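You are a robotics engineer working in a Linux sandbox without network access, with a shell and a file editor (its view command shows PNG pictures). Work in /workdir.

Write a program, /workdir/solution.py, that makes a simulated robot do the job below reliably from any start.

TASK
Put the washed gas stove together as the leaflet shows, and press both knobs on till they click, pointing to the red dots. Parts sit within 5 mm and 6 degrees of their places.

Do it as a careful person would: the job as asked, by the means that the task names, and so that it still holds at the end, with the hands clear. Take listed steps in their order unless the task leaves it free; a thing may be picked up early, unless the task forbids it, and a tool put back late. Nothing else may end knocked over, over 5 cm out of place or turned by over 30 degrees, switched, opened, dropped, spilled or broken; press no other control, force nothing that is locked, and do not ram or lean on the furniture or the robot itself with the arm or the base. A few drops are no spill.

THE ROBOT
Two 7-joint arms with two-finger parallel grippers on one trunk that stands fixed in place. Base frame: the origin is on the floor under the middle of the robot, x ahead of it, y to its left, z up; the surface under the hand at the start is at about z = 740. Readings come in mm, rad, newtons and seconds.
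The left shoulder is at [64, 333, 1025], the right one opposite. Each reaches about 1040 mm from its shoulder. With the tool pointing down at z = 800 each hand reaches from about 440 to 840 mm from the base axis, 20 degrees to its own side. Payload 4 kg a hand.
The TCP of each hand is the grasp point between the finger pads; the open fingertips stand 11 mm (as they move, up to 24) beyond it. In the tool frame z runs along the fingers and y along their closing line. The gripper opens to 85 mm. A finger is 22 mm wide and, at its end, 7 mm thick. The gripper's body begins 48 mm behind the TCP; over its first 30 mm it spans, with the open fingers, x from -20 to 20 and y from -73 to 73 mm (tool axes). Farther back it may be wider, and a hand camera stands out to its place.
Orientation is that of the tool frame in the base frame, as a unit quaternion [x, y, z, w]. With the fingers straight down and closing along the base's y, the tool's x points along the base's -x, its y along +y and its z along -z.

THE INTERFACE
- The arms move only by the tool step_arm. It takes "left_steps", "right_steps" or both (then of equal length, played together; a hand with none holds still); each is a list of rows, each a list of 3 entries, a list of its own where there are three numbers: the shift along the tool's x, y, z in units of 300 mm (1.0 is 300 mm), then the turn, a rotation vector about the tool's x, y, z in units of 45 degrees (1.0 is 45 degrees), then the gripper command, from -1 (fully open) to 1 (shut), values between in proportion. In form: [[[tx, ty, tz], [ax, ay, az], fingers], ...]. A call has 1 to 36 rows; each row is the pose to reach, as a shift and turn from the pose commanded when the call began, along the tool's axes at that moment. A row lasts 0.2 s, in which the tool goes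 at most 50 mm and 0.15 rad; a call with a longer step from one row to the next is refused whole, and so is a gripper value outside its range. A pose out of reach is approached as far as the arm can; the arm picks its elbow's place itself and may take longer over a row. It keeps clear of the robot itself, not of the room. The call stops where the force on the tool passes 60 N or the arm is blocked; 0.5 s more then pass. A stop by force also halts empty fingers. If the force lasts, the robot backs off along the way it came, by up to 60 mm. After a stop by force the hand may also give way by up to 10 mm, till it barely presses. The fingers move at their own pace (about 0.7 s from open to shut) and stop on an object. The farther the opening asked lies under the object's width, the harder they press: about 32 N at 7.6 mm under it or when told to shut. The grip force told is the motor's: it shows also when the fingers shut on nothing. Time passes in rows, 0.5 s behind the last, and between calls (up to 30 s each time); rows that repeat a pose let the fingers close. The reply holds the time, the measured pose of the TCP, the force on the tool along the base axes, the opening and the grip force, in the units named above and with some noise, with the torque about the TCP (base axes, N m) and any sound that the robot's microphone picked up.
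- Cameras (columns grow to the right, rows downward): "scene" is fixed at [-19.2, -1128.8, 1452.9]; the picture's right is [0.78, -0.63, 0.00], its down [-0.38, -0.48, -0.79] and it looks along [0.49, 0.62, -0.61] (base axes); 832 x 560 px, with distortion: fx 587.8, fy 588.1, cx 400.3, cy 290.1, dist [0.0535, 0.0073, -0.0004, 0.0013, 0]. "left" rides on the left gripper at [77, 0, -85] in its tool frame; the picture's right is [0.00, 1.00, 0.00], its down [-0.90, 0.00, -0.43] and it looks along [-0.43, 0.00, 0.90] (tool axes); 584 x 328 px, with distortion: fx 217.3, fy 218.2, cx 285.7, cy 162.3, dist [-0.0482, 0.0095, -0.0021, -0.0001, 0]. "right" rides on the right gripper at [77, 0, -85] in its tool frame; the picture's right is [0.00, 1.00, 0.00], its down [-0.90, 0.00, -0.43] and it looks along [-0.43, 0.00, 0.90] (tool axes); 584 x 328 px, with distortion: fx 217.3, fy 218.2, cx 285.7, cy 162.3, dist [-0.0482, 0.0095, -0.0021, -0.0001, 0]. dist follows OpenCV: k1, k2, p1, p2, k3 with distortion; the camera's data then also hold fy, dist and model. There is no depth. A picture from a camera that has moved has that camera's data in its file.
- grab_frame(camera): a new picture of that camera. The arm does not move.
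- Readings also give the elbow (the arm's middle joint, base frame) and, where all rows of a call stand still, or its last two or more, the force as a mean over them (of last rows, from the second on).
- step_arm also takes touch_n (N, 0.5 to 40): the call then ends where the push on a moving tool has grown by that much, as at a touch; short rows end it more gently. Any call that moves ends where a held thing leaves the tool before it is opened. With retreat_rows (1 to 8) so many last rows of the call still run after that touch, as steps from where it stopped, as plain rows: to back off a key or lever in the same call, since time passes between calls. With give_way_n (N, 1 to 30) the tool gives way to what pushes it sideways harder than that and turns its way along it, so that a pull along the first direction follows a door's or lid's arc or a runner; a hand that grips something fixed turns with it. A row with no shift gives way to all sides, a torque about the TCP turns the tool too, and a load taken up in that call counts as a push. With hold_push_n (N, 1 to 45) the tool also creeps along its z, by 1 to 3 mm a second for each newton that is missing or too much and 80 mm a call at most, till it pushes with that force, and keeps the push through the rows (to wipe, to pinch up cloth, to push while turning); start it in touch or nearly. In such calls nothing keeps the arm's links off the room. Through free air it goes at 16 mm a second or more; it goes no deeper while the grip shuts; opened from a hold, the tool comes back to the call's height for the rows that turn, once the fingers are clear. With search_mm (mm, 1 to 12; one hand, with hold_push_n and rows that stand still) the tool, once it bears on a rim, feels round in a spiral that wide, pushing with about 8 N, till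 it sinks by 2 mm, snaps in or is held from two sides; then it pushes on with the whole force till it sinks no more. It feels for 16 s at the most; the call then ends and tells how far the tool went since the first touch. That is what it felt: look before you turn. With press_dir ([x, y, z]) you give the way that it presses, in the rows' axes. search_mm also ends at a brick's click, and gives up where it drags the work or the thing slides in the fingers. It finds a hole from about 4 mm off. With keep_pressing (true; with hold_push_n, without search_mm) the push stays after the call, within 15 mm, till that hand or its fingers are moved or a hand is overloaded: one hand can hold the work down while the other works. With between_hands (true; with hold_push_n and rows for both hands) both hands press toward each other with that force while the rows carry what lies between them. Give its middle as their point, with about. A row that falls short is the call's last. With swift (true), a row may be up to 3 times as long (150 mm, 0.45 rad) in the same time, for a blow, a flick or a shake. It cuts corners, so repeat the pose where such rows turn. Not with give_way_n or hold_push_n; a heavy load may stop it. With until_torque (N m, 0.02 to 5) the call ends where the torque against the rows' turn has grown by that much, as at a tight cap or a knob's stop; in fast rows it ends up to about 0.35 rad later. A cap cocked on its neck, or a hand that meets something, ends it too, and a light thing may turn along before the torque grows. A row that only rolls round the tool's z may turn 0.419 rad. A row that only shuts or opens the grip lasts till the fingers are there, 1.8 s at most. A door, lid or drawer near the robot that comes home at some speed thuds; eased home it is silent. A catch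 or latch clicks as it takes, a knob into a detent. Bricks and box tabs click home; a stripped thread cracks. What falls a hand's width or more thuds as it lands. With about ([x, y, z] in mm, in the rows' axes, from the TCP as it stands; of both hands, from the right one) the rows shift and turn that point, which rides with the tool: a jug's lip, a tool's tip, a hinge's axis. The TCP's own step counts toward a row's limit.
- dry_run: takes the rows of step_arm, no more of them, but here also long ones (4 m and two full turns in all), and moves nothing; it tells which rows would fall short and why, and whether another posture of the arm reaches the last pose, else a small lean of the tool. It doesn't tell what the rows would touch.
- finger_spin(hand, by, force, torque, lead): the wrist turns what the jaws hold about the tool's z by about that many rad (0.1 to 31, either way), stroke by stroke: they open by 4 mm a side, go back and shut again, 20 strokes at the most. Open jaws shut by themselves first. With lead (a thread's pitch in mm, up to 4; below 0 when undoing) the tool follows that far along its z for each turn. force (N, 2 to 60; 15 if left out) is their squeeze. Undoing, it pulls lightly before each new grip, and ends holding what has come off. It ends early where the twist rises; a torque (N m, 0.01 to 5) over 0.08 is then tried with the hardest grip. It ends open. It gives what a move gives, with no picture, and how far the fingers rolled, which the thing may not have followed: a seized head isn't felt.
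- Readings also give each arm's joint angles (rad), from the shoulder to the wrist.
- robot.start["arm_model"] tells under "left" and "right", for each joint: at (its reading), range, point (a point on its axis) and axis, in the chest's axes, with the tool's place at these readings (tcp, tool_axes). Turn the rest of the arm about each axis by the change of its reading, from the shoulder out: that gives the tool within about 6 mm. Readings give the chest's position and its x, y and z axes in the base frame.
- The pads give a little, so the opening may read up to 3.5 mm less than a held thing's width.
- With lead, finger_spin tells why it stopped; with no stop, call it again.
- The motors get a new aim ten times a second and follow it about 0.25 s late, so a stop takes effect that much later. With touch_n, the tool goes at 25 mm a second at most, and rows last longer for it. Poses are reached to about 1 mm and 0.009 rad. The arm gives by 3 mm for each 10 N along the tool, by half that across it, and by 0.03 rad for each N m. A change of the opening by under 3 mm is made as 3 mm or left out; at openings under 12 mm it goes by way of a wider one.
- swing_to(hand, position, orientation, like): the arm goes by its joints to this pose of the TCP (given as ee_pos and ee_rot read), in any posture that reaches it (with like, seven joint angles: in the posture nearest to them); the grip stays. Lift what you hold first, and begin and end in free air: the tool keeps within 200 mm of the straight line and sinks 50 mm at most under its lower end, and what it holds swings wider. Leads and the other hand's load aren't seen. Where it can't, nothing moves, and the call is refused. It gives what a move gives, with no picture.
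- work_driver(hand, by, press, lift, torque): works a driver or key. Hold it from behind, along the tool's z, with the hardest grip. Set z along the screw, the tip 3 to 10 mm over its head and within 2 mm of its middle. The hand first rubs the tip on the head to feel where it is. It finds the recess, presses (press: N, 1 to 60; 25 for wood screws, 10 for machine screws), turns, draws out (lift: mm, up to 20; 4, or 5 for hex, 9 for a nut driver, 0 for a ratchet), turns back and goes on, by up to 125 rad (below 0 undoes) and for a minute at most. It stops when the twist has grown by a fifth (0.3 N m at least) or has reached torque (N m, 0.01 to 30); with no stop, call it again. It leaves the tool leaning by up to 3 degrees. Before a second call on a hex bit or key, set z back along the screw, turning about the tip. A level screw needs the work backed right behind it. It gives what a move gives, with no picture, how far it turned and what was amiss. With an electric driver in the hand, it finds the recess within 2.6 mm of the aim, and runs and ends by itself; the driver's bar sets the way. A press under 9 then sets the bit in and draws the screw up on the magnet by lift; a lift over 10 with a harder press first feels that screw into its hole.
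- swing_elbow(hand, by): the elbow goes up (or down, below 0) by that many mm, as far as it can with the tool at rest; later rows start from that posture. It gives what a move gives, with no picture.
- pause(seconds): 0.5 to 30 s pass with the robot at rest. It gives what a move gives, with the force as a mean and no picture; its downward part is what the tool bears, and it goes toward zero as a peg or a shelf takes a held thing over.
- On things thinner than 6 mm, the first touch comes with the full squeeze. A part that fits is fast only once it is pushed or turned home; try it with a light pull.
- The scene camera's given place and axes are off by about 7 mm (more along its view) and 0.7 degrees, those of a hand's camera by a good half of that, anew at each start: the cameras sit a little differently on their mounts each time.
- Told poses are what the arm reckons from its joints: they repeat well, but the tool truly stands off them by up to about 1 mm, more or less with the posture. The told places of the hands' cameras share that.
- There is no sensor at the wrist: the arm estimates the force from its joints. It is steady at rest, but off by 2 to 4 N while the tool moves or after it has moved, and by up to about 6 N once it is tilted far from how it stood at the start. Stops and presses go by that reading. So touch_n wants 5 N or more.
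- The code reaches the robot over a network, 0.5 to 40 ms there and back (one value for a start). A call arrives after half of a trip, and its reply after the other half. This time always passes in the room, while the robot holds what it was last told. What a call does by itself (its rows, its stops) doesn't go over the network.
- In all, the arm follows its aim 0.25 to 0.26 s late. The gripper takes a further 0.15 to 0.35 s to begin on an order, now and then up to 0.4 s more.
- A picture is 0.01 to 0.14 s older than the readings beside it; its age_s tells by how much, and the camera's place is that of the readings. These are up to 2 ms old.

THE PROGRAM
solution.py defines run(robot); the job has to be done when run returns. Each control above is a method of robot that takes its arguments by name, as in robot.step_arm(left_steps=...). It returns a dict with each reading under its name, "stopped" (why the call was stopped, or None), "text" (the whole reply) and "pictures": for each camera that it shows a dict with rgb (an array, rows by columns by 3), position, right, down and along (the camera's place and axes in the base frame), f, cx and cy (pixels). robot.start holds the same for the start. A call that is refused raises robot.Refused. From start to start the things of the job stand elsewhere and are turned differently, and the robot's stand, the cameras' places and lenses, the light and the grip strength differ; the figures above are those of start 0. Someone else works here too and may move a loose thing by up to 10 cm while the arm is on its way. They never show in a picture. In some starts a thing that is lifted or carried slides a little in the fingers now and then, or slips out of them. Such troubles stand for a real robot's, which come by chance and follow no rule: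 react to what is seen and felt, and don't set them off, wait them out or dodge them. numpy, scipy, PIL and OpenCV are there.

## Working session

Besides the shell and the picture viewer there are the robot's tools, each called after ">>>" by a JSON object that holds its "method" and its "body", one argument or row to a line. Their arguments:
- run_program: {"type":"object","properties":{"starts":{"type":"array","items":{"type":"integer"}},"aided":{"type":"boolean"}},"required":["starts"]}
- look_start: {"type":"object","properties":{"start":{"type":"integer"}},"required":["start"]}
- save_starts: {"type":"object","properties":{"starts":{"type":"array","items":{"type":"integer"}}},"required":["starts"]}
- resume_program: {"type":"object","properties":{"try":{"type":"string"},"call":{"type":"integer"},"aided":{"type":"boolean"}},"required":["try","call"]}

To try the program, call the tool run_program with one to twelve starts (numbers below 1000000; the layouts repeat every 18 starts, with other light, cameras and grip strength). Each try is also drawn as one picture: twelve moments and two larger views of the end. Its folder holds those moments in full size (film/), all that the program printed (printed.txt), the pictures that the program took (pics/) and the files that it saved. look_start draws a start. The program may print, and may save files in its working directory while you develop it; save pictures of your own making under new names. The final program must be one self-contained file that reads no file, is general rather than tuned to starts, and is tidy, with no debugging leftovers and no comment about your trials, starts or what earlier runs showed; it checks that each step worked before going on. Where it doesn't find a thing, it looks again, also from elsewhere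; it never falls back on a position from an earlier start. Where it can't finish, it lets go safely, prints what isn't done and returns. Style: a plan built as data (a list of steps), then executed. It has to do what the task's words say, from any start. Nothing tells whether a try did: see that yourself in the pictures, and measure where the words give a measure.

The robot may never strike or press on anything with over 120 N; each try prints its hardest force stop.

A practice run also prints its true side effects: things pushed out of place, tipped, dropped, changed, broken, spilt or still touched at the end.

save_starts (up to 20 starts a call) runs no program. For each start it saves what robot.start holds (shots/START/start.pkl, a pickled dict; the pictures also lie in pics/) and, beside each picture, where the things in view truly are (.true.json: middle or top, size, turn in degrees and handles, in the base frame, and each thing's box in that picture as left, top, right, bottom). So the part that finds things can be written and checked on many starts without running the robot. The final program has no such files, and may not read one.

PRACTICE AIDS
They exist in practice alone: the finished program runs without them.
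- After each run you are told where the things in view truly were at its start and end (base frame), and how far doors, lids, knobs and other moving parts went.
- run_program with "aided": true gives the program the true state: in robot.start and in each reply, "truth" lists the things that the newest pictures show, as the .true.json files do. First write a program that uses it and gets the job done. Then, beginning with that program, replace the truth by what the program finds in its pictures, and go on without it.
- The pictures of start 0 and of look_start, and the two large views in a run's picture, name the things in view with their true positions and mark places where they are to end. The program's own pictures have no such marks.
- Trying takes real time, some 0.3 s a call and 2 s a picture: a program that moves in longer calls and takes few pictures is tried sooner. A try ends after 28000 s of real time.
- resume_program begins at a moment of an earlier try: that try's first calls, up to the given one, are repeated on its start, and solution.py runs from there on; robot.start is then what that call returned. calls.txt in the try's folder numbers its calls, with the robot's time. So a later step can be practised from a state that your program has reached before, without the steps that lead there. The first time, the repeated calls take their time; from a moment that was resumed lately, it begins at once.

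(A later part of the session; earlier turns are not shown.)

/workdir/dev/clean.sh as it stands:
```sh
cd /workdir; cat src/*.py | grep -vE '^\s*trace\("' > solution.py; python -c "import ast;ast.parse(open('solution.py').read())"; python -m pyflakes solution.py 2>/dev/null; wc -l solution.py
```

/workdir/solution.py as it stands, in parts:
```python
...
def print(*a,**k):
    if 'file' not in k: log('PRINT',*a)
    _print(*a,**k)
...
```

```bash
cd /workdir && sh dev/clean.sh && grep -nE "trace\(|TODO|debug|start [0-9]|trial" solution.py | head; awk 'length>120' solution.py | wc -l; python - <<'E'
import ast,re
s=open('/workdir/solution.py').read(); t=ast.parse(s)
names=set()
for n in ast.walk(t):
    if isinstance(n,(ast.FunctionDef,ast.ClassDef)): names.add(n.name)
for n in t.body:
    if isinstance(n,ast.Assign):
        for x in ast.walk(n.targets[0]):
            if isinstance(x,ast.Name): names.add(x.id)
print('unused:',[n for n in names if len(re.findall(r'\b'+n+r'\b',s))<2])
import builtins
g={}; exec(compile(s,'s','exec'),g)
import symtable
def walk(st):
    for sym in st.get_symbols():
        if sym.is_global() and sym.is_referenced() and sym.get_name() not in g and not hasattr(builtins,sym.get_name()): print('undefined',sym.get_name())
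    for c in st.get_children(): walk(c)
walk(symtable.symtable(s,'s','exec'))
E
sed -n '/def fit(self/,/def withdraw/p' solution.py; cp solution.py dev/solution_v3.py; rm -rf /tmp/src_v3; cp -r src /tmp/src_v3; md5sum solution.py
```

```text
1342 solution.py
344:    def trace(self, outline, p, R, camera=None):
365:        uv, normal = self.trace(outline, p, R)
415:        return [(view, outline, *view.trace(outline, pose.p, pose.R, camera))
0
unused: ['KINDS', '__add__', '__matmul__', 'run', '__post_init__']
undefined a
undefined side
undefined p
    def fit(self, kind, side):
        part = self.locate(kind, side, upset=self.left_at is not None or self.setbacks > 1)
        if part.pose.slant > LEVEL or (kind is KNOB and not self.choose_grasp(part, kind.grip)):
            self.fetch(part)
            part = self.locate(kind, side)
        self.pick(part, kind.grip)
        if self.load.upside_down:
            self.turn_over()
            self.follow_stove()
            raise Mishap(f"the {kind.name} had to be turned over")
        self.place(side)
        if not self.seated(kind, side):
            raise Mishap(f"the {kind.name} does not show on its seat")
        self.fitted.append((kind, side))
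        self.left_at, self.setbacks = None, 0

    def fetch(self, part):
        """Stand a part upright within easy reach. Only an upright hand can take a knob by its bar."""
        self.pick(part, KNOB_BY_BASE if part.kind is KNOB else part.kind.grip)
        self.set_down()

    def turn_over(self):
        """Swing the load round between the pads, down past the stove's front edge and then in over it; let it go."""
        r, pivot = self.load.kind.radius, Pose((tip_length(self.load.grip.width) - 6) * Z)
        for yaw, way in ((0, [(-0.7 * r, 30), (-0.7 * r, -5), (-14, -0.7 * r), (-14, -r), (-50, -r)]),
                         (180, [(-50, r - 13), (-14, r - 13), (-2, r - 8), (10, r - 10), (r + 15, 13)])):
            tools = [self.stove @ hand_pose(FREE_EDGE + x * X + z * Z, yaw) @ pivot.inverse() for x, z in way]
            self.travel(tools[0])
            self.arm.move(tools[1:], 4)
        self.arm.feel(self.arm.pose.shifted(-10 * Z), 6, pace=3)
        self.let_go()

    def confirm(self, kind, side):
        """Look whether later work has left a part in its place, and fit it again if not."""
        if (kind, side) in self.fitted and not self.seated(kind, side):
            self.fitted.remove((kind, side))
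            self.left_at = self.seat(kind, side).p
        if (kind, side) not in self.fitted:
            self.fit(kind, side)

    def recover(self):
        """After a mishap: take stock of what the hand holds, empty it and set the arm straight."""
        self.setbacks += 1
        if self.load and not self.holding():
            p = self.arm.pose.at(self.load.pose.p)
            self.left_at = np.r_[p[:2], self.stove.p[2] if self.off_stove(p) < 0 else self.tray_z]
            self.load = None
        if self.load:
            self.set_down()
        self.arm.unwind()

    def withdraw(self):
3d28f72a8a07a98535af3390eefccb2e  solution.py
```

```bash
cd /workdir && K=$(grep '^KINDS' src/c_parts.py) && sed -i '/^KINDS/d' src/c_parts.py && echo "$K" >> dev/hook.py && echo "$K" >> dev/lib.py && sh dev/clean.sh && grep -c KINDS solution.py; cp solution.py dev/solution_v3.py; rm -rf /tmp/src_v3; cp -r src /tmp/src_v3; md5sum solution.py
```

```text
1341 solution.py
0
c92360e4aba2e3209d34b3b7fd7e2ec1  solution.py
```

>>> {"method": "run_program", "body": {
  "starts": [400,401,402,403,404,405,406,407,408,409,410,411]
}}

```text
start 400: the program ran to its end; ended at 504 s after 309 calls; force stops 0; side effects: none; picture: runs/047_start400/film.png
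truly, at the start (base frame, mm): gas stove middle [500.0, -351.0, 784.0], turned -90.0 degrees; drip tray middle [452.0, -677.0, 750.0], turned -50.0 degrees; large burner head middle [533.0, -830.0, 757.0], turned -50.0 degrees; large brass burner cap middle [425.0, -810.0, 754.0], turned -50.0 degrees; pan support middle [635.0, -709.0, 770.0], turned -50.0 degrees; drip tray middle [429.0, 7.0, 750.0], turned -44.0 degrees; small burner head middle [521.0, 154.0, 757.0], turned -44.0 degrees; small brass burner cap middle [411.0, 142.0, 754.0], turned -44.0 degrees; pan support middle [614.0, 27.0, 770.0], turned -44.0 degrees; stove knob middle [638.0, -845.0, 756.0], turned -70.0 degrees; stove knob middle [626.0, 162.0, 756.0], turned -114.0 degrees; light blue tray middle [528.0, 70.0, 745.0], turned -89.0 degrees; blue tray middle [546.0, -746.0, 745.0], turned -95.0 degrees; leaflet middle [793.0, -332.0, 873.0], turned -90.0 degrees
truly, at the end (base frame, mm): gas stove middle [500.0, -351.0, 784.0], turned -90.0 degrees; drip tray middle [525.0, -467.0, 821.0], turned -50.0 degrees; large burner head middle [525.0, -216.0, 830.0], turned -50.0 degrees; large brass burner cap middle [525.0, -216.0, 847.0], turned -50.0 degrees; pan support middle [525.0, -467.0, 841.0], turned -45.0 degrees; drip tray middle [526.0, -215.0, 821.0], turned -42.0 degrees; small burner head middle [525.0, -467.0, 830.0], turned -44.0 degrees; small brass burner cap middle [524.0, -467.0, 847.0], turned -44.0 degrees; pan support middle [525.0, -215.0, 841.0], turned -45.0 degrees; stove knob middle [402.0, -386.0, 829.0], turned -90.0 degrees; stove knob middle [402.0, -296.0, 829.0], turned -90.0 degrees; blue glass cloth middle [431.0, 327.0, 760.0], its own corners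 [[472.0, 265.0, 753.0], [401.0, 303.0, 741.0], [393.0, 368.0, 741.0], [487.0, 340.0, 757.0]], 21% lying open; blue tray middle [546.0, -746.0, 745.0], turned -95.0 degrees; leaflet middle [793.0, -332.0, 873.0], turned -90.0 degrees; red dishcloth middle [579.0, 338.0, 757.0], its own corners [[589.0, 346.0, 741.0], [553.0, 308.0, 741.0], [563.0, 406.0, 755.0], [638.0, 378.0, 741.0]], 21% lying open
The stove is put together.

start 401: the program ran to its end; ended at 532 s after 320 calls; force stops 0; side effects: none; picture: runs/047_start401/film.png
truly, at the start (base frame, mm): gas stove middle [450.0, -351.0, 784.0], turned -90.0 degrees; drip tray middle [407.0, -678.0, 750.0], turned -49.0 degrees; large burner head middle [493.0, -829.0, 757.0], turned -49.0 degrees; large brass burner cap middle [384.0, -812.0, 754.0], turned -49.0 degrees; pan support middle [591.0, -705.0, 770.0], turned -49.0 degrees; drip tray middle [495.0, -25.0, 750.0], turned -41.0 degrees; small burner head middle [579.0, 127.0, 757.0], turned -41.0 degrees; small brass burner cap middle [470.0, 109.0, 754.0], turned -41.0 degrees; pan support middle [678.0, 4.0, 770.0], turned -41.0 degrees; stove knob middle [597.0, -840.0, 756.0], turned -69.0 degrees; stove knob middle [683.0, 140.0, 756.0], turned -111.0 degrees; light blue tray middle [590.0, 43.0, 745.0], turned -86.0 degrees; leaflet middle [747.0, -360.0, 873.0], turned -89.0 degrees; blue tray middle [503.0, -744.0, 745.0], turned -94.0 degrees; blue glass cloth middle [381.0, 327.0, 760.0], its own corners [[422.0, 265.0, 753.0], [351.0, 303.0, 741.0], [343.0, 368.0, 741.0], [437.0, 340.0, 757.0]], 21% lying open
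truly, at the end (base frame, mm): gas stove middle [450.0, -351.0, 784.0], turned -90.0 degrees; drip tray middle [475.0, -467.0, 821.0], turned -49.0 degrees; large burner head middle [475.0, -217.0, 830.0], turned -49.0 degrees; large brass burner cap middle [475.0, -218.0, 847.0], turned -48.0 degrees; pan support middle [476.0, -466.0, 841.0], turned -46.0 degrees; drip tray middle [475.0, -217.0, 821.0], turned -41.0 degrees; small burner head middle [474.0, -467.0, 830.0], turned -40.0 degrees; small brass burner cap middle [474.0, -467.0, 847.0], turned -41.0 degrees; pan support middle [475.0, -217.0, 841.0], turned -45.0 degrees; stove knob middle [352.0, -386.0, 829.0], turned -90.0 degrees; stove knob middle [352.0, -296.0, 829.0], turned -90.0 degrees; blue glass cloth middle [381.0, 327.0, 760.0], its own corners [[422.0, 265.0, 753.0], [351.0, 303.0, 741.0], [343.0, 368.0, 741.0], [437.0, 340.0, 757.0]], 21% lying open; red dishcloth middle [529.0, 338.0, 757.0], its own corners [[539.0, 346.0, 741.0], [503.0, 308.0, 741.0], [513.0, 406.0, 755.0], [588.0, 378.0, 741.0]], 21% lying open; leaflet middle [747.0, -360.0, 873.0], turned -89.0 degrees; blue tray middle [503.0, -744.0, 745.0], turned -94.0 degrees
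The stove is put together.

start 402: the program ran to its end; ended at 505 s after 313 calls; force stops 0; side effects: none; picture: runs/047_start402/film.png
truly, at the start (base frame, mm): gas stove middle [400.0, -351.0, 784.0], turned -90.0 degrees; drip tray middle [367.0, -686.0, 750.0], turned -52.0 degrees; large burner head middle [445.0, -841.0, 757.0], turned -52.0 degrees; large brass burner cap middle [337.0, -818.0, 754.0], turned -52.0 degrees; pan support middle [550.0, -722.0, 770.0], turned -52.0 degrees; drip tray middle [452.0, -19.0, 750.0], turned -38.0 degrees; small burner head middle [530.0, 136.0, 757.0], turned -38.0 degrees; small brass burner cap middle [421.0, 113.0, 754.0], turned -38.0 degrees; pan support middle [634.0, 17.0, 770.0], turned -38.0 degrees; stove knob middle [549.0, -858.0, 756.0], turned -72.0 degrees; stove knob middle [633.0, 153.0, 756.0], turned -108.0 degrees; leaflet middle [678.0, -357.0, 873.0], turned -94.0 degrees; light blue tray middle [544.0, 52.0, 745.0], turned -83.0 degrees; blue tray middle [460.0, -757.0, 745.0], turned -97.0 degrees
truly, at the end (base frame, mm): gas stove middle [400.0, -351.0, 784.0], turned -90.0 degrees; drip tray middle [426.0, -466.0, 821.0], turned -52.0 degrees; large burner head middle [424.0, -215.0, 830.0], turned -52.0 degrees; large brass burner cap middle [424.0, -215.0, 847.0], turned -52.0 degrees; pan support middle [425.0, -466.0, 841.0], turned -45.0 degrees; drip tray middle [425.0, -215.0, 821.0], turned -37.0 degrees; small burner head middle [424.0, -466.0, 830.0], turned -38.0 degrees; small brass burner cap middle [424.0, -466.0, 847.0], turned -38.0 degrees; pan support middle [425.0, -215.0, 841.0], turned -45.0 degrees; stove knob middle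 [302.0, -386.0, 829.0], turned -90.0 degrees; stove knob middle [302.0, -296.0, 829.0], turned -90.0 degrees; blue glass cloth middle [331.0, 327.0, 760.0], its own corners [[372.0, 265.0, 753.0], [301.0, 303.0, 741.0], [293.0, 368.0, 741.0], [387.0, 340.0, 757.0]], 21% lying open; red dishcloth middle [479.0, 338.0, 757.0], its own corners [[489.0, 346.0, 741.0], [453.0, 308.0, 741.0], [463.0, 406.0, 755.0], [538.0, 378.0, 741.0]], 21% lying open; leaflet middle [678.0, -357.0, 873.0], turned -94.0 degrees; blue tray middle [460.0, -757.0, 745.0], turned -97.0 degrees
The stove is put together.

start 403: the program ran to its end; ended at 510 s after 319 calls; force stops 0; side effects: none; picture: runs/047_start403/film.png
truly, at the start (base frame, mm): gas stove middle [450.0, -400.0, 784.0], turned -90.0 degrees; drip tray middle [371.0, -788.0, 750.0], turned -32.0 degrees; large burner head middle [497.0, -907.0, 757.0], turned -32.0 degrees; large brass burner cap middle [387.0, -922.0, 754.0], turned -32.0 degrees; pan support middle [555.0, -760.0, 770.0], turned -32.0 degrees; drip tray middle [436.0, -42.0, 750.0], turned -42.0 degrees; small burner head middle [525.0, 107.0, 757.0], turned -42.0 degrees; small brass burner cap middle [415.0, 93.0, 754.0], turned -42.0 degrees; pan support middle [620.0, -18.0, 770.0], turned -42.0 degrees; stove knob middle [600.0, -888.0, 756.0], turned -52.0 degrees; stove knob middle [629.0, 117.0, 756.0], turned -112.0 degrees; leaflet middle [720.0, -380.0, 873.0], turned -85.0 degrees; blue tray middle [482.0, -823.0, 745.0], turned -77.0 degrees; light blue tray middle [534.0, 23.0, 745.0], turned -87.0 degrees
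truly, at the end (base frame, mm): gas stove middle [450.0, -400.0, 784.0], turned -90.0 degrees; drip tray middle [475.0, -515.0, 821.0], turned -32.0 degrees; large burner head middle [474.0, -265.0, 830.0], turned -17.0 degrees; large brass burner cap middle [474.0, -265.0, 847.0], turned -31.0 degrees; pan support middle [476.0, -515.0, 841.0], turned -45.0 degrees; drip tray middle [475.0, -266.0, 821.0], turned -41.0 degrees; small burner head middle [474.0, -516.0, 830.0], turned -43.0 degrees; small brass burner cap middle [474.0, -517.0, 847.0], turned -43.0 degrees; pan support middle [476.0, -265.0, 841.0], turned -45.0 degrees; stove knob middle [352.0, -436.0, 829.0], turned -90.0 degrees; stove knob middle [352.0, -346.0, 829.0], turned -90.0 degrees; blue glass cloth middle [381.0, 277.0, 760.0], its own corners [[422.0, 216.0, 753.0], [351.0, 253.0, 741.0], [343.0, 318.0, 741.0], [437.0, 290.0, 757.0]], 21% lying open; leaflet middle [720.0, -380.0, 873.0], turned -85.0 degrees; red dishcloth middle [529.0, 288.0, 757.0], its own corners [[539.0, 296.0, 741.0], [503.0, 258.0, 741.0], [513.0, 356.0, 755.0], [588.0, 328.0, 741.0]], 21% lying open; blue tray middle [482.0, -823.0, 745.0], turned -77.0 degrees
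fit the drip tray on the left: the fingers missed the drip tray
The stove is put together.

start 404: the program ran to its end; ended at 503 s after 315 calls; force stops 0; side effects: none; picture: runs/047_start404/film.png
truly, at the start (base frame, mm): gas stove middle [400.0, -401.0, 784.0], turned -90.0 degrees; drip tray middle [288.0, -794.0, 750.0], turned -28.0 degrees; large burner head middle [421.0, -904.0, 757.0], turned -28.0 degrees; large brass burner cap middle [313.0, -927.0, 754.0], turned -28.0 degrees; pan support middle [469.0, -754.0, 770.0], turned -28.0 degrees; drip tray middle [403.0, -27.0, 750.0], turned -48.0 degrees; small burner head middle [506.0, 113.0, 757.0], turned -48.0 degrees; small brass burner cap middle [396.0, 109.0, 754.0], turned -48.0 degrees; pan support middle [589.0, -22.0, 770.0], turned -48.0 degrees; stove knob middle [523.0, -878.0, 756.0], turned -48.0 degrees; stove knob middle [611.0, 112.0, 756.0], turned -118.0 degrees; blue tray middle [401.0, -822.0, 745.0], turned -73.0 degrees; light blue tray middle [506.0, 27.0, 745.0], turned -93.0 degrees; leaflet middle [678.0, -397.0, 873.0], turned -91.0 degrees; blue glass cloth middle [331.0, 277.0, 760.0], its own corners [[372.0, 215.0, 753.0], [301.0, 253.0, 741.0], [293.0, 318.0, 741.0], [387.0, 290.0, 757.0]], 21% lying open
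truly, at the end (base frame, mm): gas stove middle [400.0, -401.0, 784.0], turned -90.0 degrees; drip tray middle [425.0, -516.0, 821.0], turned -27.0 degrees; large burner head middle [425.0, -267.0, 830.0], turned -29.0 degrees; large brass burner cap middle [425.0, -267.0, 847.0], turned -28.0 degrees; pan support middle [426.0, -515.0, 841.0], turned -45.0 degrees; drip tray middle [424.0, -266.0, 821.0], turned -48.0 degrees; small burner head middle [425.0, -516.0, 830.0], turned -49.0 degrees; small brass burner cap middle [425.0, -516.0, 847.0], turned -48.0 degrees; pan support middle [425.0, -267.0, 841.0], turned -45.0 degrees; stove knob middle [302.0, -436.0, 829.0], turned -90.0 degrees; stove knob middle [302.0, -346.0, 829.0], turned -90.0 degrees; blue glass cloth middle [331.0, 277.0, 760.0], its own corners [[372.0, 215.0, 753.0], [301.0, 253.0, 741.0], [293.0, 318.0, 741.0], [387.0, 290.0, 757.0]], 21% lying open; red dishcloth middle [479.0, 288.0, 757.0], its own corners [[489.0, 296.0, 741.0], [453.0, 258.0, 741.0], [463.0, 356.0, 755.0], [538.0, 328.0, 741.0]], 21% lying open; leaflet middle [678.0, -397.0, 873.0], turned -91.0 degrees; blue tray middle [401.0, -822.0, 745.0], turned -73.0 degrees
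The stove is put together.

start 405: the program ran to its end; ended at 543 s after 328 calls; force stops 0; side effects: none; picture: runs/047_start405/film.png
truly, at the start (base frame, mm): gas stove middle [400.0, -451.0, 784.0], turned -90.0 degrees; drip tray middle [388.0, -785.0, 750.0], turned -52.0 degrees; large burner head middle [465.0, -940.0, 757.0], turned -52.0 degrees; large brass burner cap middle [357.0, -917.0, 754.0], turned -52.0 degrees; pan support middle [570.0, -821.0, 770.0], turned -52.0 degrees; drip tray middle [354.0, -79.0, 750.0], turned -55.0 degrees; small burner head middle [473.0, 46.0, 757.0], turned -55.0 degrees; small brass burner cap middle [363.0, 56.0, 754.0], turned -55.0 degrees; pan support middle [539.0, -98.0, 770.0], turned -55.0 degrees; stove knob middle [569.0, -957.0, 756.0], turned -72.0 degrees; stove knob middle [578.0, 32.0, 756.0], turned -125.0 degrees; light blue tray middle [463.0, -38.0, 745.0], turned -100.0 degrees; blue glass cloth middle [331.0, 227.0, 760.0], its own corners [[372.0, 165.0, 753.0], [301.0, 203.0, 741.0], [293.0, 268.0, 741.0], [387.0, 240.0, 757.0]], 21% lying open; red dishcloth middle [479.0, 238.0, 757.0], its own corners [[489.0, 246.0, 741.0], [453.0, 208.0, 741.0], [463.0, 306.0, 755.0], [538.0, 278.0, 741.0]], 21% lying open; leaflet middle [674.0, -449.0, 873.0], turned -88.0 degrees; green tea towel middle [640.0, 219.0, 760.0], its own corners [[711.0, 229.0, 741.0], [598.0, 242.0, 741.0], [620.0, 144.0, 755.0], [695.0, 129.0, 743.0]], 17% lying open
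truly, at the end (base frame, mm): gas stove middle [400.0, -451.0, 784.0], turned -90.0 degrees; drip tray middle [426.0, -566.0, 821.0], turned -47.0 degrees; large burner head middle [425.0, -316.0, 830.0], turned -52.0 degrees; large brass burner cap middle [424.0, -315.0, 847.0], turned -49.0 degrees; pan support middle [425.0, -567.0, 841.0], turned -46.0 degrees; drip tray middle [425.0, -317.0, 821.0], turned -57.0 degrees; small burner head middle [425.0, -566.0, 830.0], turned -55.0 degrees; small brass burner cap middle [424.0, -566.0, 847.0], turned -55.0 degrees; pan support middle [426.0, -317.0, 841.0], turned -45.0 degrees; stove knob middle [302.0, -486.0, 829.0], turned -90.0 degrees; stove knob middle [302.0, -396.0, 829.0], turned -90.0 degrees; blue glass cloth middle [331.0, 227.0, 760.0], its own corners [[372.0, 165.0, 753.0], [301.0, 203.0, 741.0], [293.0, 268.0, 741.0], [387.0, 240.0, 757.0]], 21% lying open; leaflet middle [674.0, -449.0, 873.0], turned -88.0 degrees; red dishcloth middle [479.0, 238.0, 757.0], its own corners [[489.0, 246.0, 741.0], [453.0, 208.0, 741.0], [463.0, 306.0, 755.0], [538.0, 278.0, 741.0]], 21% lying open; blue tray middle [480.0, -856.0, 745.0], turned -97.0 degrees
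fit the drip tray on the right: the arm was stopped: stopped in row 4 (right hand): the held thing left the tool; the commanded pose is now the measured one
The stove is put together.

start 406: the program ran to its end; ended at 505 s after 321 calls; force stops 0; side effects: none; picture: runs/047_start406/film.png
truly, at the start (base frame, mm): gas stove middle [450.0, -400.0, 784.0], turned -90.0 degrees; drip tray middle [396.0, -772.0, 750.0], turned -39.0 degrees; large burner head middle [506.0, -906.0, 757.0], turned -39.0 degrees; large brass burner cap middle [396.0, -908.0, 754.0], turned -39.0 degrees; pan support middle [582.0, -767.0, 770.0], turned -39.0 degrees; drip tray middle [465.0, -53.0, 750.0], turned -44.0 degrees; small burner head middle [556.0, 94.0, 757.0], turned -44.0 degrees; small brass burner cap middle [447.0, 81.0, 754.0], turned -44.0 degrees; pan support middle [649.0, -34.0, 770.0], turned -44.0 degrees; stove knob middle [611.0, -899.0, 756.0], turned -59.0 degrees; stove knob middle [661.0, 101.0, 756.0], turned -114.0 degrees; light blue tray middle [563.0, 9.0, 745.0], turned -89.0 degrees; blue glass cloth middle [381.0, 277.0, 760.0], its own corners [[422.0, 216.0, 753.0], [351.0, 253.0, 741.0], [343.0, 318.0, 741.0], [437.0, 290.0, 757.0]], 21% lying open; red dishcloth middle [529.0, 288.0, 757.0], its own corners [[539.0, 296.0, 741.0], [503.0, 258.0, 741.0], [513.0, 356.0, 755.0], [588.0, 328.0, 741.0]], 21% lying open
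truly, at the end (base frame, mm): gas stove middle [450.0, -400.0, 784.0], turned -90.0 degrees; drip tray middle [473.0, -515.0, 821.0], turned -40.0 degrees; large burner head middle [475.0, -266.0, 830.0], turned -24.0 degrees; large brass burner cap middle [474.0, -265.0, 847.0], turned -39.0 degrees; pan support middle [474.0, -514.0, 841.0], turned -45.0 degrees; drip tray middle [475.0, -265.0, 821.0], turned -43.0 degrees; small burner head middle [474.0, -515.0, 830.0], turned -44.0 degrees; small brass burner cap middle [474.0, -516.0, 847.0], turned -44.0 degrees; pan support middle [475.0, -265.0, 841.0], turned -46.0 degrees; stove knob middle [352.0, -436.0, 829.0], turned -90.0 degrees; stove knob middle [352.0, -346.0, 829.0], turned -90.0 degrees; blue glass cloth middle [381.0, 277.0, 760.0], its own corners [[422.0, 216.0, 753.0], [351.0, 253.0, 741.0], [343.0, 318.0, 741.0], [437.0, 290.0, 757.0]], 21% lying open; leaflet middle [740.0, -401.0, 873.0], turned -93.0 degrees; red dishcloth middle [529.0, 288.0, 757.0], its own corners [[539.0, 296.0, 741.0], [503.0, 258.0, 741.0], [513.0, 356.0, 755.0], [588.0, 328.0, 741.0]], 21% lying open; blue tray middle [502.0, -821.0, 745.0], turned -84.0 degrees
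fit the knob on the right: the knob is no longer where it was
The stove is put together.

start 407: the program ran to its end; ended at 681 s after 385 calls; force stops 0; side effects: none; picture: runs/047_start407/film.png
truly, at the start (base frame, mm): gas stove middle [450.0, -401.0, 784.0], turned -90.0 degrees; drip tray middle [387.0, -780.0, 750.0], turned -42.0 degrees; large burner head middle [489.0, -919.0, 757.0], turned -42.0 degrees; large brass burner cap middle [379.0, -915.0, 754.0], turned -42.0 degrees; pan support middle [572.0, -784.0, 770.0], turned -42.0 degrees; drip tray middle [412.0, -42.0, 750.0], turned -46.0 degrees; small burner head middle [511.0, 101.0, 757.0], turned -46.0 degrees; small brass burner cap middle [401.0, 94.0, 754.0], turned -46.0 degrees; pan support middle [598.0, -32.0, 770.0], turned -46.0 degrees; stove knob middle [595.0, -918.0, 756.0], turned -62.0 degrees; stove knob middle [616.0, 103.0, 756.0], turned -116.0 degrees; light blue tray middle [514.0, 16.0, 745.0], turned -91.0 degrees; blue tray middle [490.0, -834.0, 745.0], turned -87.0 degrees; leaflet middle [721.0, -415.0, 873.0], turned -88.0 degrees; red dishcloth middle [529.0, 288.0, 757.0], its own corners [[539.0, 296.0, 741.0], [503.0, 258.0, 741.0], [513.0, 356.0, 755.0], [588.0, 328.0, 741.0]], 21% lying open
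truly, at the end (base frame, mm): gas stove middle [450.0, -401.0, 784.0], turned -90.0 degrees; drip tray middle [475.0, -516.0, 821.0], turned -42.0 degrees; large burner head middle [475.0, -266.0, 830.0], turned -27.0 degrees; large brass burner cap middle [474.0, -266.0, 847.0], turned -42.0 degrees; pan support middle [476.0, -517.0, 841.0], turned -45.0 degrees; drip tray middle [475.0, -266.0, 821.0], turned -41.0 degrees; small burner head middle [475.0, -517.0, 830.0], turned -47.0 degrees; small brass burner cap middle [475.0, -518.0, 847.0], turned -52.0 degrees; pan support middle [476.0, -266.0, 841.0], turned -45.0 degrees; stove knob middle [352.0, -436.0, 829.0], turned -90.0 degrees; stove knob middle [352.0, -346.0, 829.0], turned -90.0 degrees; blue glass cloth middle [381.0, 277.0, 760.0], its own corners [[422.0, 215.0, 753.0], [351.0, 253.0, 741.0], [343.0, 318.0, 741.0], [437.0, 290.0, 757.0]], 21% lying open; leaflet middle [721.0, -415.0, 873.0], turned -88.0 degrees; red dishcloth middle [529.0, 288.0, 757.0], its own corners [[539.0, 296.0, 741.0], [503.0, 258.0, 741.0], [513.0, 356.0, 755.0], [588.0, 328.0, 741.0]], 21% lying open; blue tray middle [490.0, -834.0, 745.0], turned -87.0 degrees
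fit the drip tray on the left: the arm was stopped: stopped in row 4 (right hand): the held thing left the tool; the commanded pose is now the measured one
fit the drip tray on the right: the arm was stopped: stopped in row 4 (right hand): the held thing left the tool; the commanded pose is now the measured one
fit the pan support on the left: the arm was stopped: stopped in row 5 (right hand): the held thing left the tool; the commanded pose is now the measured one
The stove is put together.

start 408: the program ran to its end; ended at 509 s after 317 calls; force stops 0; side effects: none; picture: runs/047_start408/film.png
truly, at the start (base frame, mm): gas stove middle [450.0, -351.0, 784.0], turned -90.0 degrees; drip tray middle [430.0, -686.0, 750.0], turned -57.0 degrees; large burner head middle [491.0, -848.0, 757.0], turned -57.0 degrees; large brass burner cap middle [386.0, -814.0, 754.0], turned -57.0 degrees; pan support middle [607.0, -740.0, 770.0], turned -57.0 degrees; drip tray middle [457.0, 6.0, 750.0], turned -41.0 degrees; small burner head middle [541.0, 157.0, 757.0], turned -41.0 degrees; small brass burner cap middle [432.0, 139.0, 754.0], turned -41.0 degrees; pan support middle [640.0, 34.0, 770.0], turned -41.0 degrees; stove knob middle [593.0, -875.0, 756.0], turned -77.0 degrees; stove knob middle [645.0, 170.0, 756.0], turned -111.0 degrees; light blue tray middle [552.0, 73.0, 745.0], turned -86.0 degrees; blue glass cloth middle [381.0, 327.0, 760.0], its own corners [[422.0, 265.0, 753.0], [351.0, 303.0, 741.0], [343.0, 368.0, 741.0], [437.0, 340.0, 757.0]], 21% lying open
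truly, at the end (base frame, mm): gas stove middle [450.0, -351.0, 784.0], turned -90.0 degrees; drip tray middle [475.0, -466.0, 821.0], turned -57.0 degrees; large burner head middle [475.0, -216.0, 830.0], turned -57.0 degrees; large brass burner cap middle [474.0, -216.0, 847.0], turned -57.0 degrees; pan support middle [475.0, -466.0, 841.0], turned -45.0 degrees; drip tray middle [475.0, -216.0, 821.0], turned -37.0 degrees; small burner head middle [475.0, -467.0, 830.0], turned -41.0 degrees; small brass burner cap middle [474.0, -468.0, 847.0], turned -41.0 degrees; pan support middle [476.0, -216.0, 841.0], turned -44.0 degrees; stove knob middle [352.0, -386.0, 829.0], turned -90.0 degrees; stove knob middle [352.0, -296.0, 829.0], turned -90.0 degrees; blue glass cloth middle [381.0, 327.0, 760.0], its own corners [[422.0, 265.0, 753.0], [351.0, 303.0, 741.0], [343.0, 368.0, 741.0], [437.0, 340.0, 757.0]], 21% lying open; red dishcloth middle [529.0, 338.0, 757.0], its own corners [[539.0, 346.0, 741.0], [503.0, 308.0, 741.0], [513.0, 406.0, 755.0], [588.0, 378.0, 741.0]], 21% lying open; leaflet middle [730.0, -311.0, 873.0], turned -89.0 degrees; blue tray middle [514.0, -766.0, 745.0], turned -102.0 degrees
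The stove is put together.

start 409: the program ran to its end; ended at 496 s after 304 calls; force stops 0; side effects: none; picture: runs/047_start409/film.png
truly, at the start (base frame, mm): gas stove middle [450.0, -351.0, 784.0], turned -90.0 degrees; drip tray middle [378.0, -698.0, 750.0], turned -42.0 degrees; large burner head middle [480.0, -838.0, 757.0], turned -42.0 degrees; large brass burner cap middle [370.0, -834.0, 754.0], turned -42.0 degrees; pan support middle [563.0, -703.0, 770.0], turned -42.0 degrees; drip tray middle [484.0, -17.0, 750.0], turned -40.0 degrees; small burner head middle [565.0, 136.0, 757.0], turned -40.0 degrees; small brass burner cap middle [456.0, 116.0, 754.0], turned -40.0 degrees; pan support middle [667.0, 15.0, 770.0], turned -40.0 degrees; stove knob middle [585.0, -837.0, 756.0], turned -62.0 degrees; stove knob middle [669.0, 151.0, 756.0], turned -110.0 degrees; blue tray middle [481.0, -753.0, 745.0], turned -87.0 degrees; light blue tray middle [578.0, 52.0, 745.0], turned -85.0 degrees; leaflet middle [712.0, -337.0, 873.0], turned -84.0 degrees
truly, at the end (base frame, mm): gas stove middle [450.0, -351.0, 784.0], turned -90.0 degrees; drip tray middle [474.0, -466.0, 821.0], turned -42.0 degrees; large burner head middle [474.0, -216.0, 830.0], turned -42.0 degrees; large brass burner cap middle [473.0, -217.0, 847.0], turned -43.0 degrees; pan support middle [475.0, -466.0, 841.0], turned -45.0 degrees; drip tray middle [474.0, -216.0, 821.0], turned -39.0 degrees; small burner head middle [474.0, -467.0, 830.0], turned -40.0 degrees; small brass burner cap middle [474.0, -467.0, 847.0], turned -40.0 degrees; pan support middle [474.0, -215.0, 841.0], turned -45.0 degrees; stove knob middle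 [352.0, -386.0, 829.0], turned -90.0 degrees; stove knob middle [352.0, -296.0, 829.0], turned -90.0 degrees; blue glass cloth middle [381.0, 327.0, 760.0], its own corners [[422.0, 265.0, 753.0], [351.0, 303.0, 741.0], [343.0, 368.0, 741.0], [437.0, 340.0, 757.0]], 21% lying open; leaflet middle [712.0, -337.0, 873.0], turned -84.0 degrees; red dishcloth middle [529.0, 338.0, 757.0], its own corners [[539.0, 346.0, 741.0], [503.0, 308.0, 741.0], [513.0, 406.0, 755.0], [588.0, 378.0, 741.0]], 21% lying open; blue tray middle [481.0, -753.0, 745.0], turned -87.0 degrees
The stove is put together.

start 410: the program ran to its end; ended at 502 s after 309 calls; force stops 0; side effects: none; picture: runs/047_start410/film.png
truly, at the start (base frame, mm): gas stove middle [450.0, -351.0, 784.0], turned -90.0 degrees; drip tray middle [389.0, -727.0, 750.0], turned -41.0 degrees; large burner head middle [494.0, -866.0, 757.0], turned -41.0 degrees; large brass burner cap middle [383.0, -863.0, 754.0], turned -41.0 degrees; pan support middle [575.0, -730.0, 770.0], turned -41.0 degrees; drip tray middle [445.0, -14.0, 750.0], turned -39.0 degrees; small burner head middle [524.0, 140.0, 757.0], turned -39.0 degrees; small brass burner cap middle [416.0, 119.0, 754.0], turned -39.0 degrees; pan support middle [628.0, 21.0, 770.0], turned -39.0 degrees; stove knob middle [599.0, -864.0, 756.0], turned -61.0 degrees; stove knob middle [628.0, 157.0, 756.0], turned -109.0 degrees; light blue tray middle [538.0, 56.0, 745.0], turned -84.0 degrees
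truly, at the end (base frame, mm): gas stove middle [450.0, -350.0, 784.0], turned -90.0 degrees; drip tray middle [474.0, -465.0, 821.0], turned -41.0 degrees; large burner head middle [474.0, -217.0, 830.0], turned -39.0 degrees; large brass burner cap middle [474.0, -217.0, 847.0], turned -41.0 degrees; pan support middle [475.0, -466.0, 841.0], turned -44.0 degrees; drip tray middle [474.0, -215.0, 821.0], turned -38.0 degrees; small burner head middle [475.0, -466.0, 830.0], turned -39.0 degrees; small brass burner cap middle [475.0, -465.0, 847.0], turned -37.0 degrees; pan support middle [476.0, -216.0, 841.0], turned -45.0 degrees; stove knob middle [352.0, -386.0, 829.0], turned -90.0 degrees; stove knob middle [352.0, -296.0, 829.0], turned -90.0 degrees; blue glass cloth middle [381.0, 327.0, 760.0], its own corners [[422.0, 265.0, 753.0], [351.0, 303.0, 741.0], [343.0, 368.0, 741.0], [437.0, 340.0, 757.0]], 21% lying open; leaflet middle [715.0, -328.0, 873.0], turned -90.0 degrees; red dishcloth middle [529.0, 338.0, 757.0], its own corners [[539.0, 346.0, 741.0], [503.0, 308.0, 741.0], [513.0, 406.0, 755.0], [588.0, 378.0, 741.0]], 21% lying open; blue tray middle [493.0, -781.0, 745.0], turned -86.0 degrees
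The stove is put together.

start 411: the program ran to its end; ended at 512 s after 321 calls; force stops 0; side effects: none; picture: runs/047_start411/film.png
truly, at the start (base frame, mm): gas stove middle [450.0, -451.0, 784.0], turned -90.0 degrees; drip tray middle [350.0, -804.0, 750.0], turned -46.0 degrees; large burner head middle [442.0, -951.0, 757.0], turned -46.0 degrees; large brass burner cap middle [333.0, -939.0, 754.0], turned -46.0 degrees; pan support middle [534.0, -822.0, 770.0], turned -46.0 degrees; drip tray middle [382.0, -80.0, 750.0], turned -44.0 degrees; small burner head middle [474.0, 67.0, 757.0], turned -44.0 degrees; small brass burner cap middle [364.0, 55.0, 754.0], turned -44.0 degrees; pan support middle [566.0, -61.0, 770.0], turned -44.0 degrees; stove knob middle [547.0, -957.0, 756.0], turned -66.0 degrees; stove knob middle [579.0, 74.0, 756.0], turned -114.0 degrees; light blue tray middle [481.0, -18.0, 745.0], turned -89.0 degrees; blue glass cloth middle [381.0, 227.0, 760.0], its own corners [[422.0, 165.0, 753.0], [351.0, 203.0, 741.0], [343.0, 268.0, 741.0], [437.0, 240.0, 757.0]], 21% lying open; red dishcloth middle [529.0, 238.0, 757.0], its own corners [[539.0, 246.0, 741.0], [503.0, 208.0, 741.0], [513.0, 306.0, 755.0], [588.0, 278.0, 741.0]], 21% lying open
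truly, at the end (base frame, mm): gas stove middle [450.0, -451.0, 784.0], turned -90.0 degrees; drip tray middle [475.0, -565.0, 821.0], turned -43.0 degrees; large burner head middle [474.0, -317.0, 830.0], turned -30.0 degrees; large brass burner cap middle [473.0, -317.0, 847.0], turned -45.0 degrees; pan support middle [476.0, -565.0, 841.0], turned -44.0 degrees; drip tray middle [475.0, -316.0, 821.0], turned -42.0 degrees; small burner head middle [475.0, -567.0, 830.0], turned -38.0 degrees; small brass burner cap middle [475.0, -567.0, 847.0], turned -43.0 degrees; pan support middle [475.0, -316.0, 841.0], turned -44.0 degrees; stove knob middle [352.0, -486.0, 829.0], turned -89.0 degrees; stove knob middle [352.0, -396.0, 829.0], turned -89.0 degrees; blue glass cloth middle [381.0, 227.0, 760.0], its own corners [[422.0, 165.0, 753.0], [351.0, 203.0, 741.0], [343.0, 268.0, 741.0], [437.0, 240.0, 757.0]], 21% lying open; leaflet middle [735.0, -442.0, 873.0], turned -91.0 degrees; red dishcloth middle [529.0, 238.0, 757.0], its own corners [[539.0, 246.0, 741.0], [503.0, 208.0, 741.0], [513.0, 306.0, 755.0], [588.0, 278.0, 741.0]], 21% lying open; blue tray middle [449.0, -865.0, 745.0], turned -91.0 degrees
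fit the drip tray on the right: the fingers missed the drip tray
The stove is put together.
```

```bash
cd /workdir && ls runs/047_start403 | head -20; ls runs/047_start403/pics | sed -n 1,40p | tr '\n' ' '; echo; sed -n 28,52p runs/047_start403/calls.txt | cut -c1-200
```

```text
calls.txt
film
film.png
pics
printed.txt
solution.py
000_left.json 000_left.png 000_right.json 000_right.png 000_scene.json 000_scene.png 004_right.json 004_right.png 007_right.json 007_right.png 009_right.json 009_right.png 011_right.json 011_right.png 014_right.json 014_right.png 016_right.json 016_right.png 019_right.json 019_right.png 022_right.json 022_right.png 025_right.json 025_right.png 028_right.json 028_right.png 031_right.json 031_right.png 037_right.json 037_right.png 042_right.json 042_right.png 046_right.json 046_right.png 051_right.json 051_right.png 056_right.json 056_right.png 058_right.json 058_right.png 
28 57.3 s grab_frame
29 59.9 s step_arm
30 62.0 s step_arm
31 63.9 s step_arm
32 63.9 s grab_frame
33 67.5 s dry_run
34 69.4 s step_arm
35 69.4 s grab_frame
36 71.1 s step_arm
37 74.0 s step_arm
38 76.0 s step_arm
39 76.0 s grab_frame
40 78.6 s step_arm
41 78.7 s dry_run
42 82.2 s step_arm
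43 82.2 s grab_frame
44 84.1 s step_arm
45 84.1 s grab_frame
46 85.9 s step_arm
47 87.2 s step_arm
48 88.5 s step_arm
49 88.5 s grab_frame
50 91.2 s step_arm
51 93.1 s step_arm
52 95.0 s step_arm
```

View /workdir/runs/047_start407/film.png

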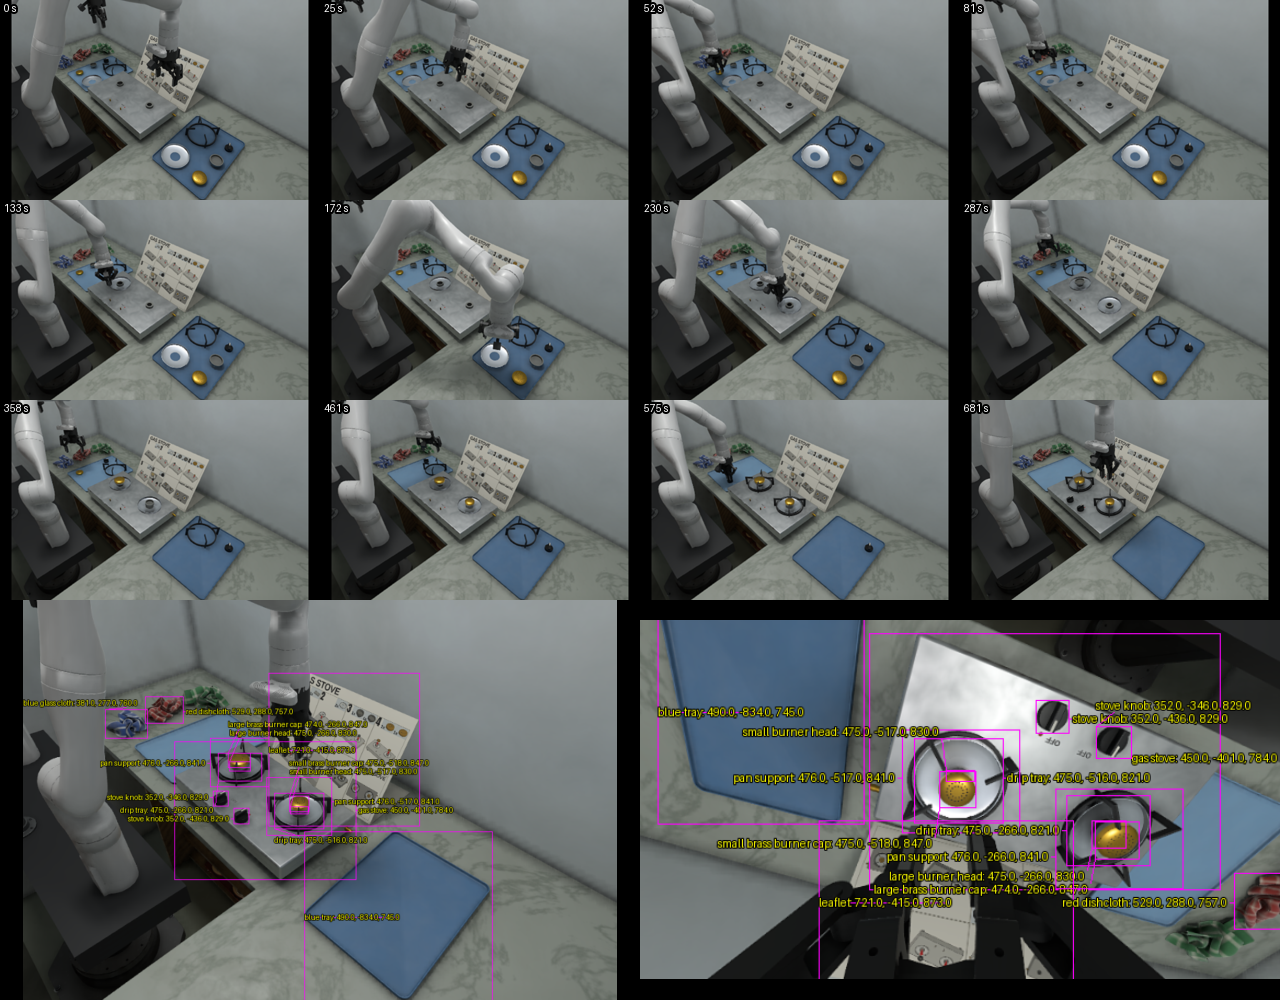

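```bash
cd /workdir && python - <<'E'
import glob,json
from PIL import Image
import numpy as np
def pics(s): return sorted(glob.glob(f'runs/047_start{s}/pics/*_right.png'))
a=pics(403); b=pics(411)
print([p[-13:-10] for p in b[:30]])
sel=[a[11],a[12],a[13],b[19],b[20],b[21]]
print(sel)
W=Image.new('RGB',(584*3,328*2))
for k,p in enumerate(sel): W.paste(Image.open(p).rotate(180),(k%3*584,k//3*328))
W.save('pics/a.png')
E
```

```text
['000', '004', '007', '009', '011', '014', '016', '019', '022', '026', '029', '032', '037', '042', '045', '049', '056', '058', '062', '067', '072', '076', '081', '086', '088', '093', '099', '101', '105', '109']
['runs/047_start403/pics/031_right.png', 'runs/047_start403/pics/037_right.png', 'runs/047_start403/pics/042_right.png', 'runs/047_start411/pics/067_right.png', 'runs/047_start411/pics/072_right.png', 'runs/047_start411/pics/076_right.png']
```

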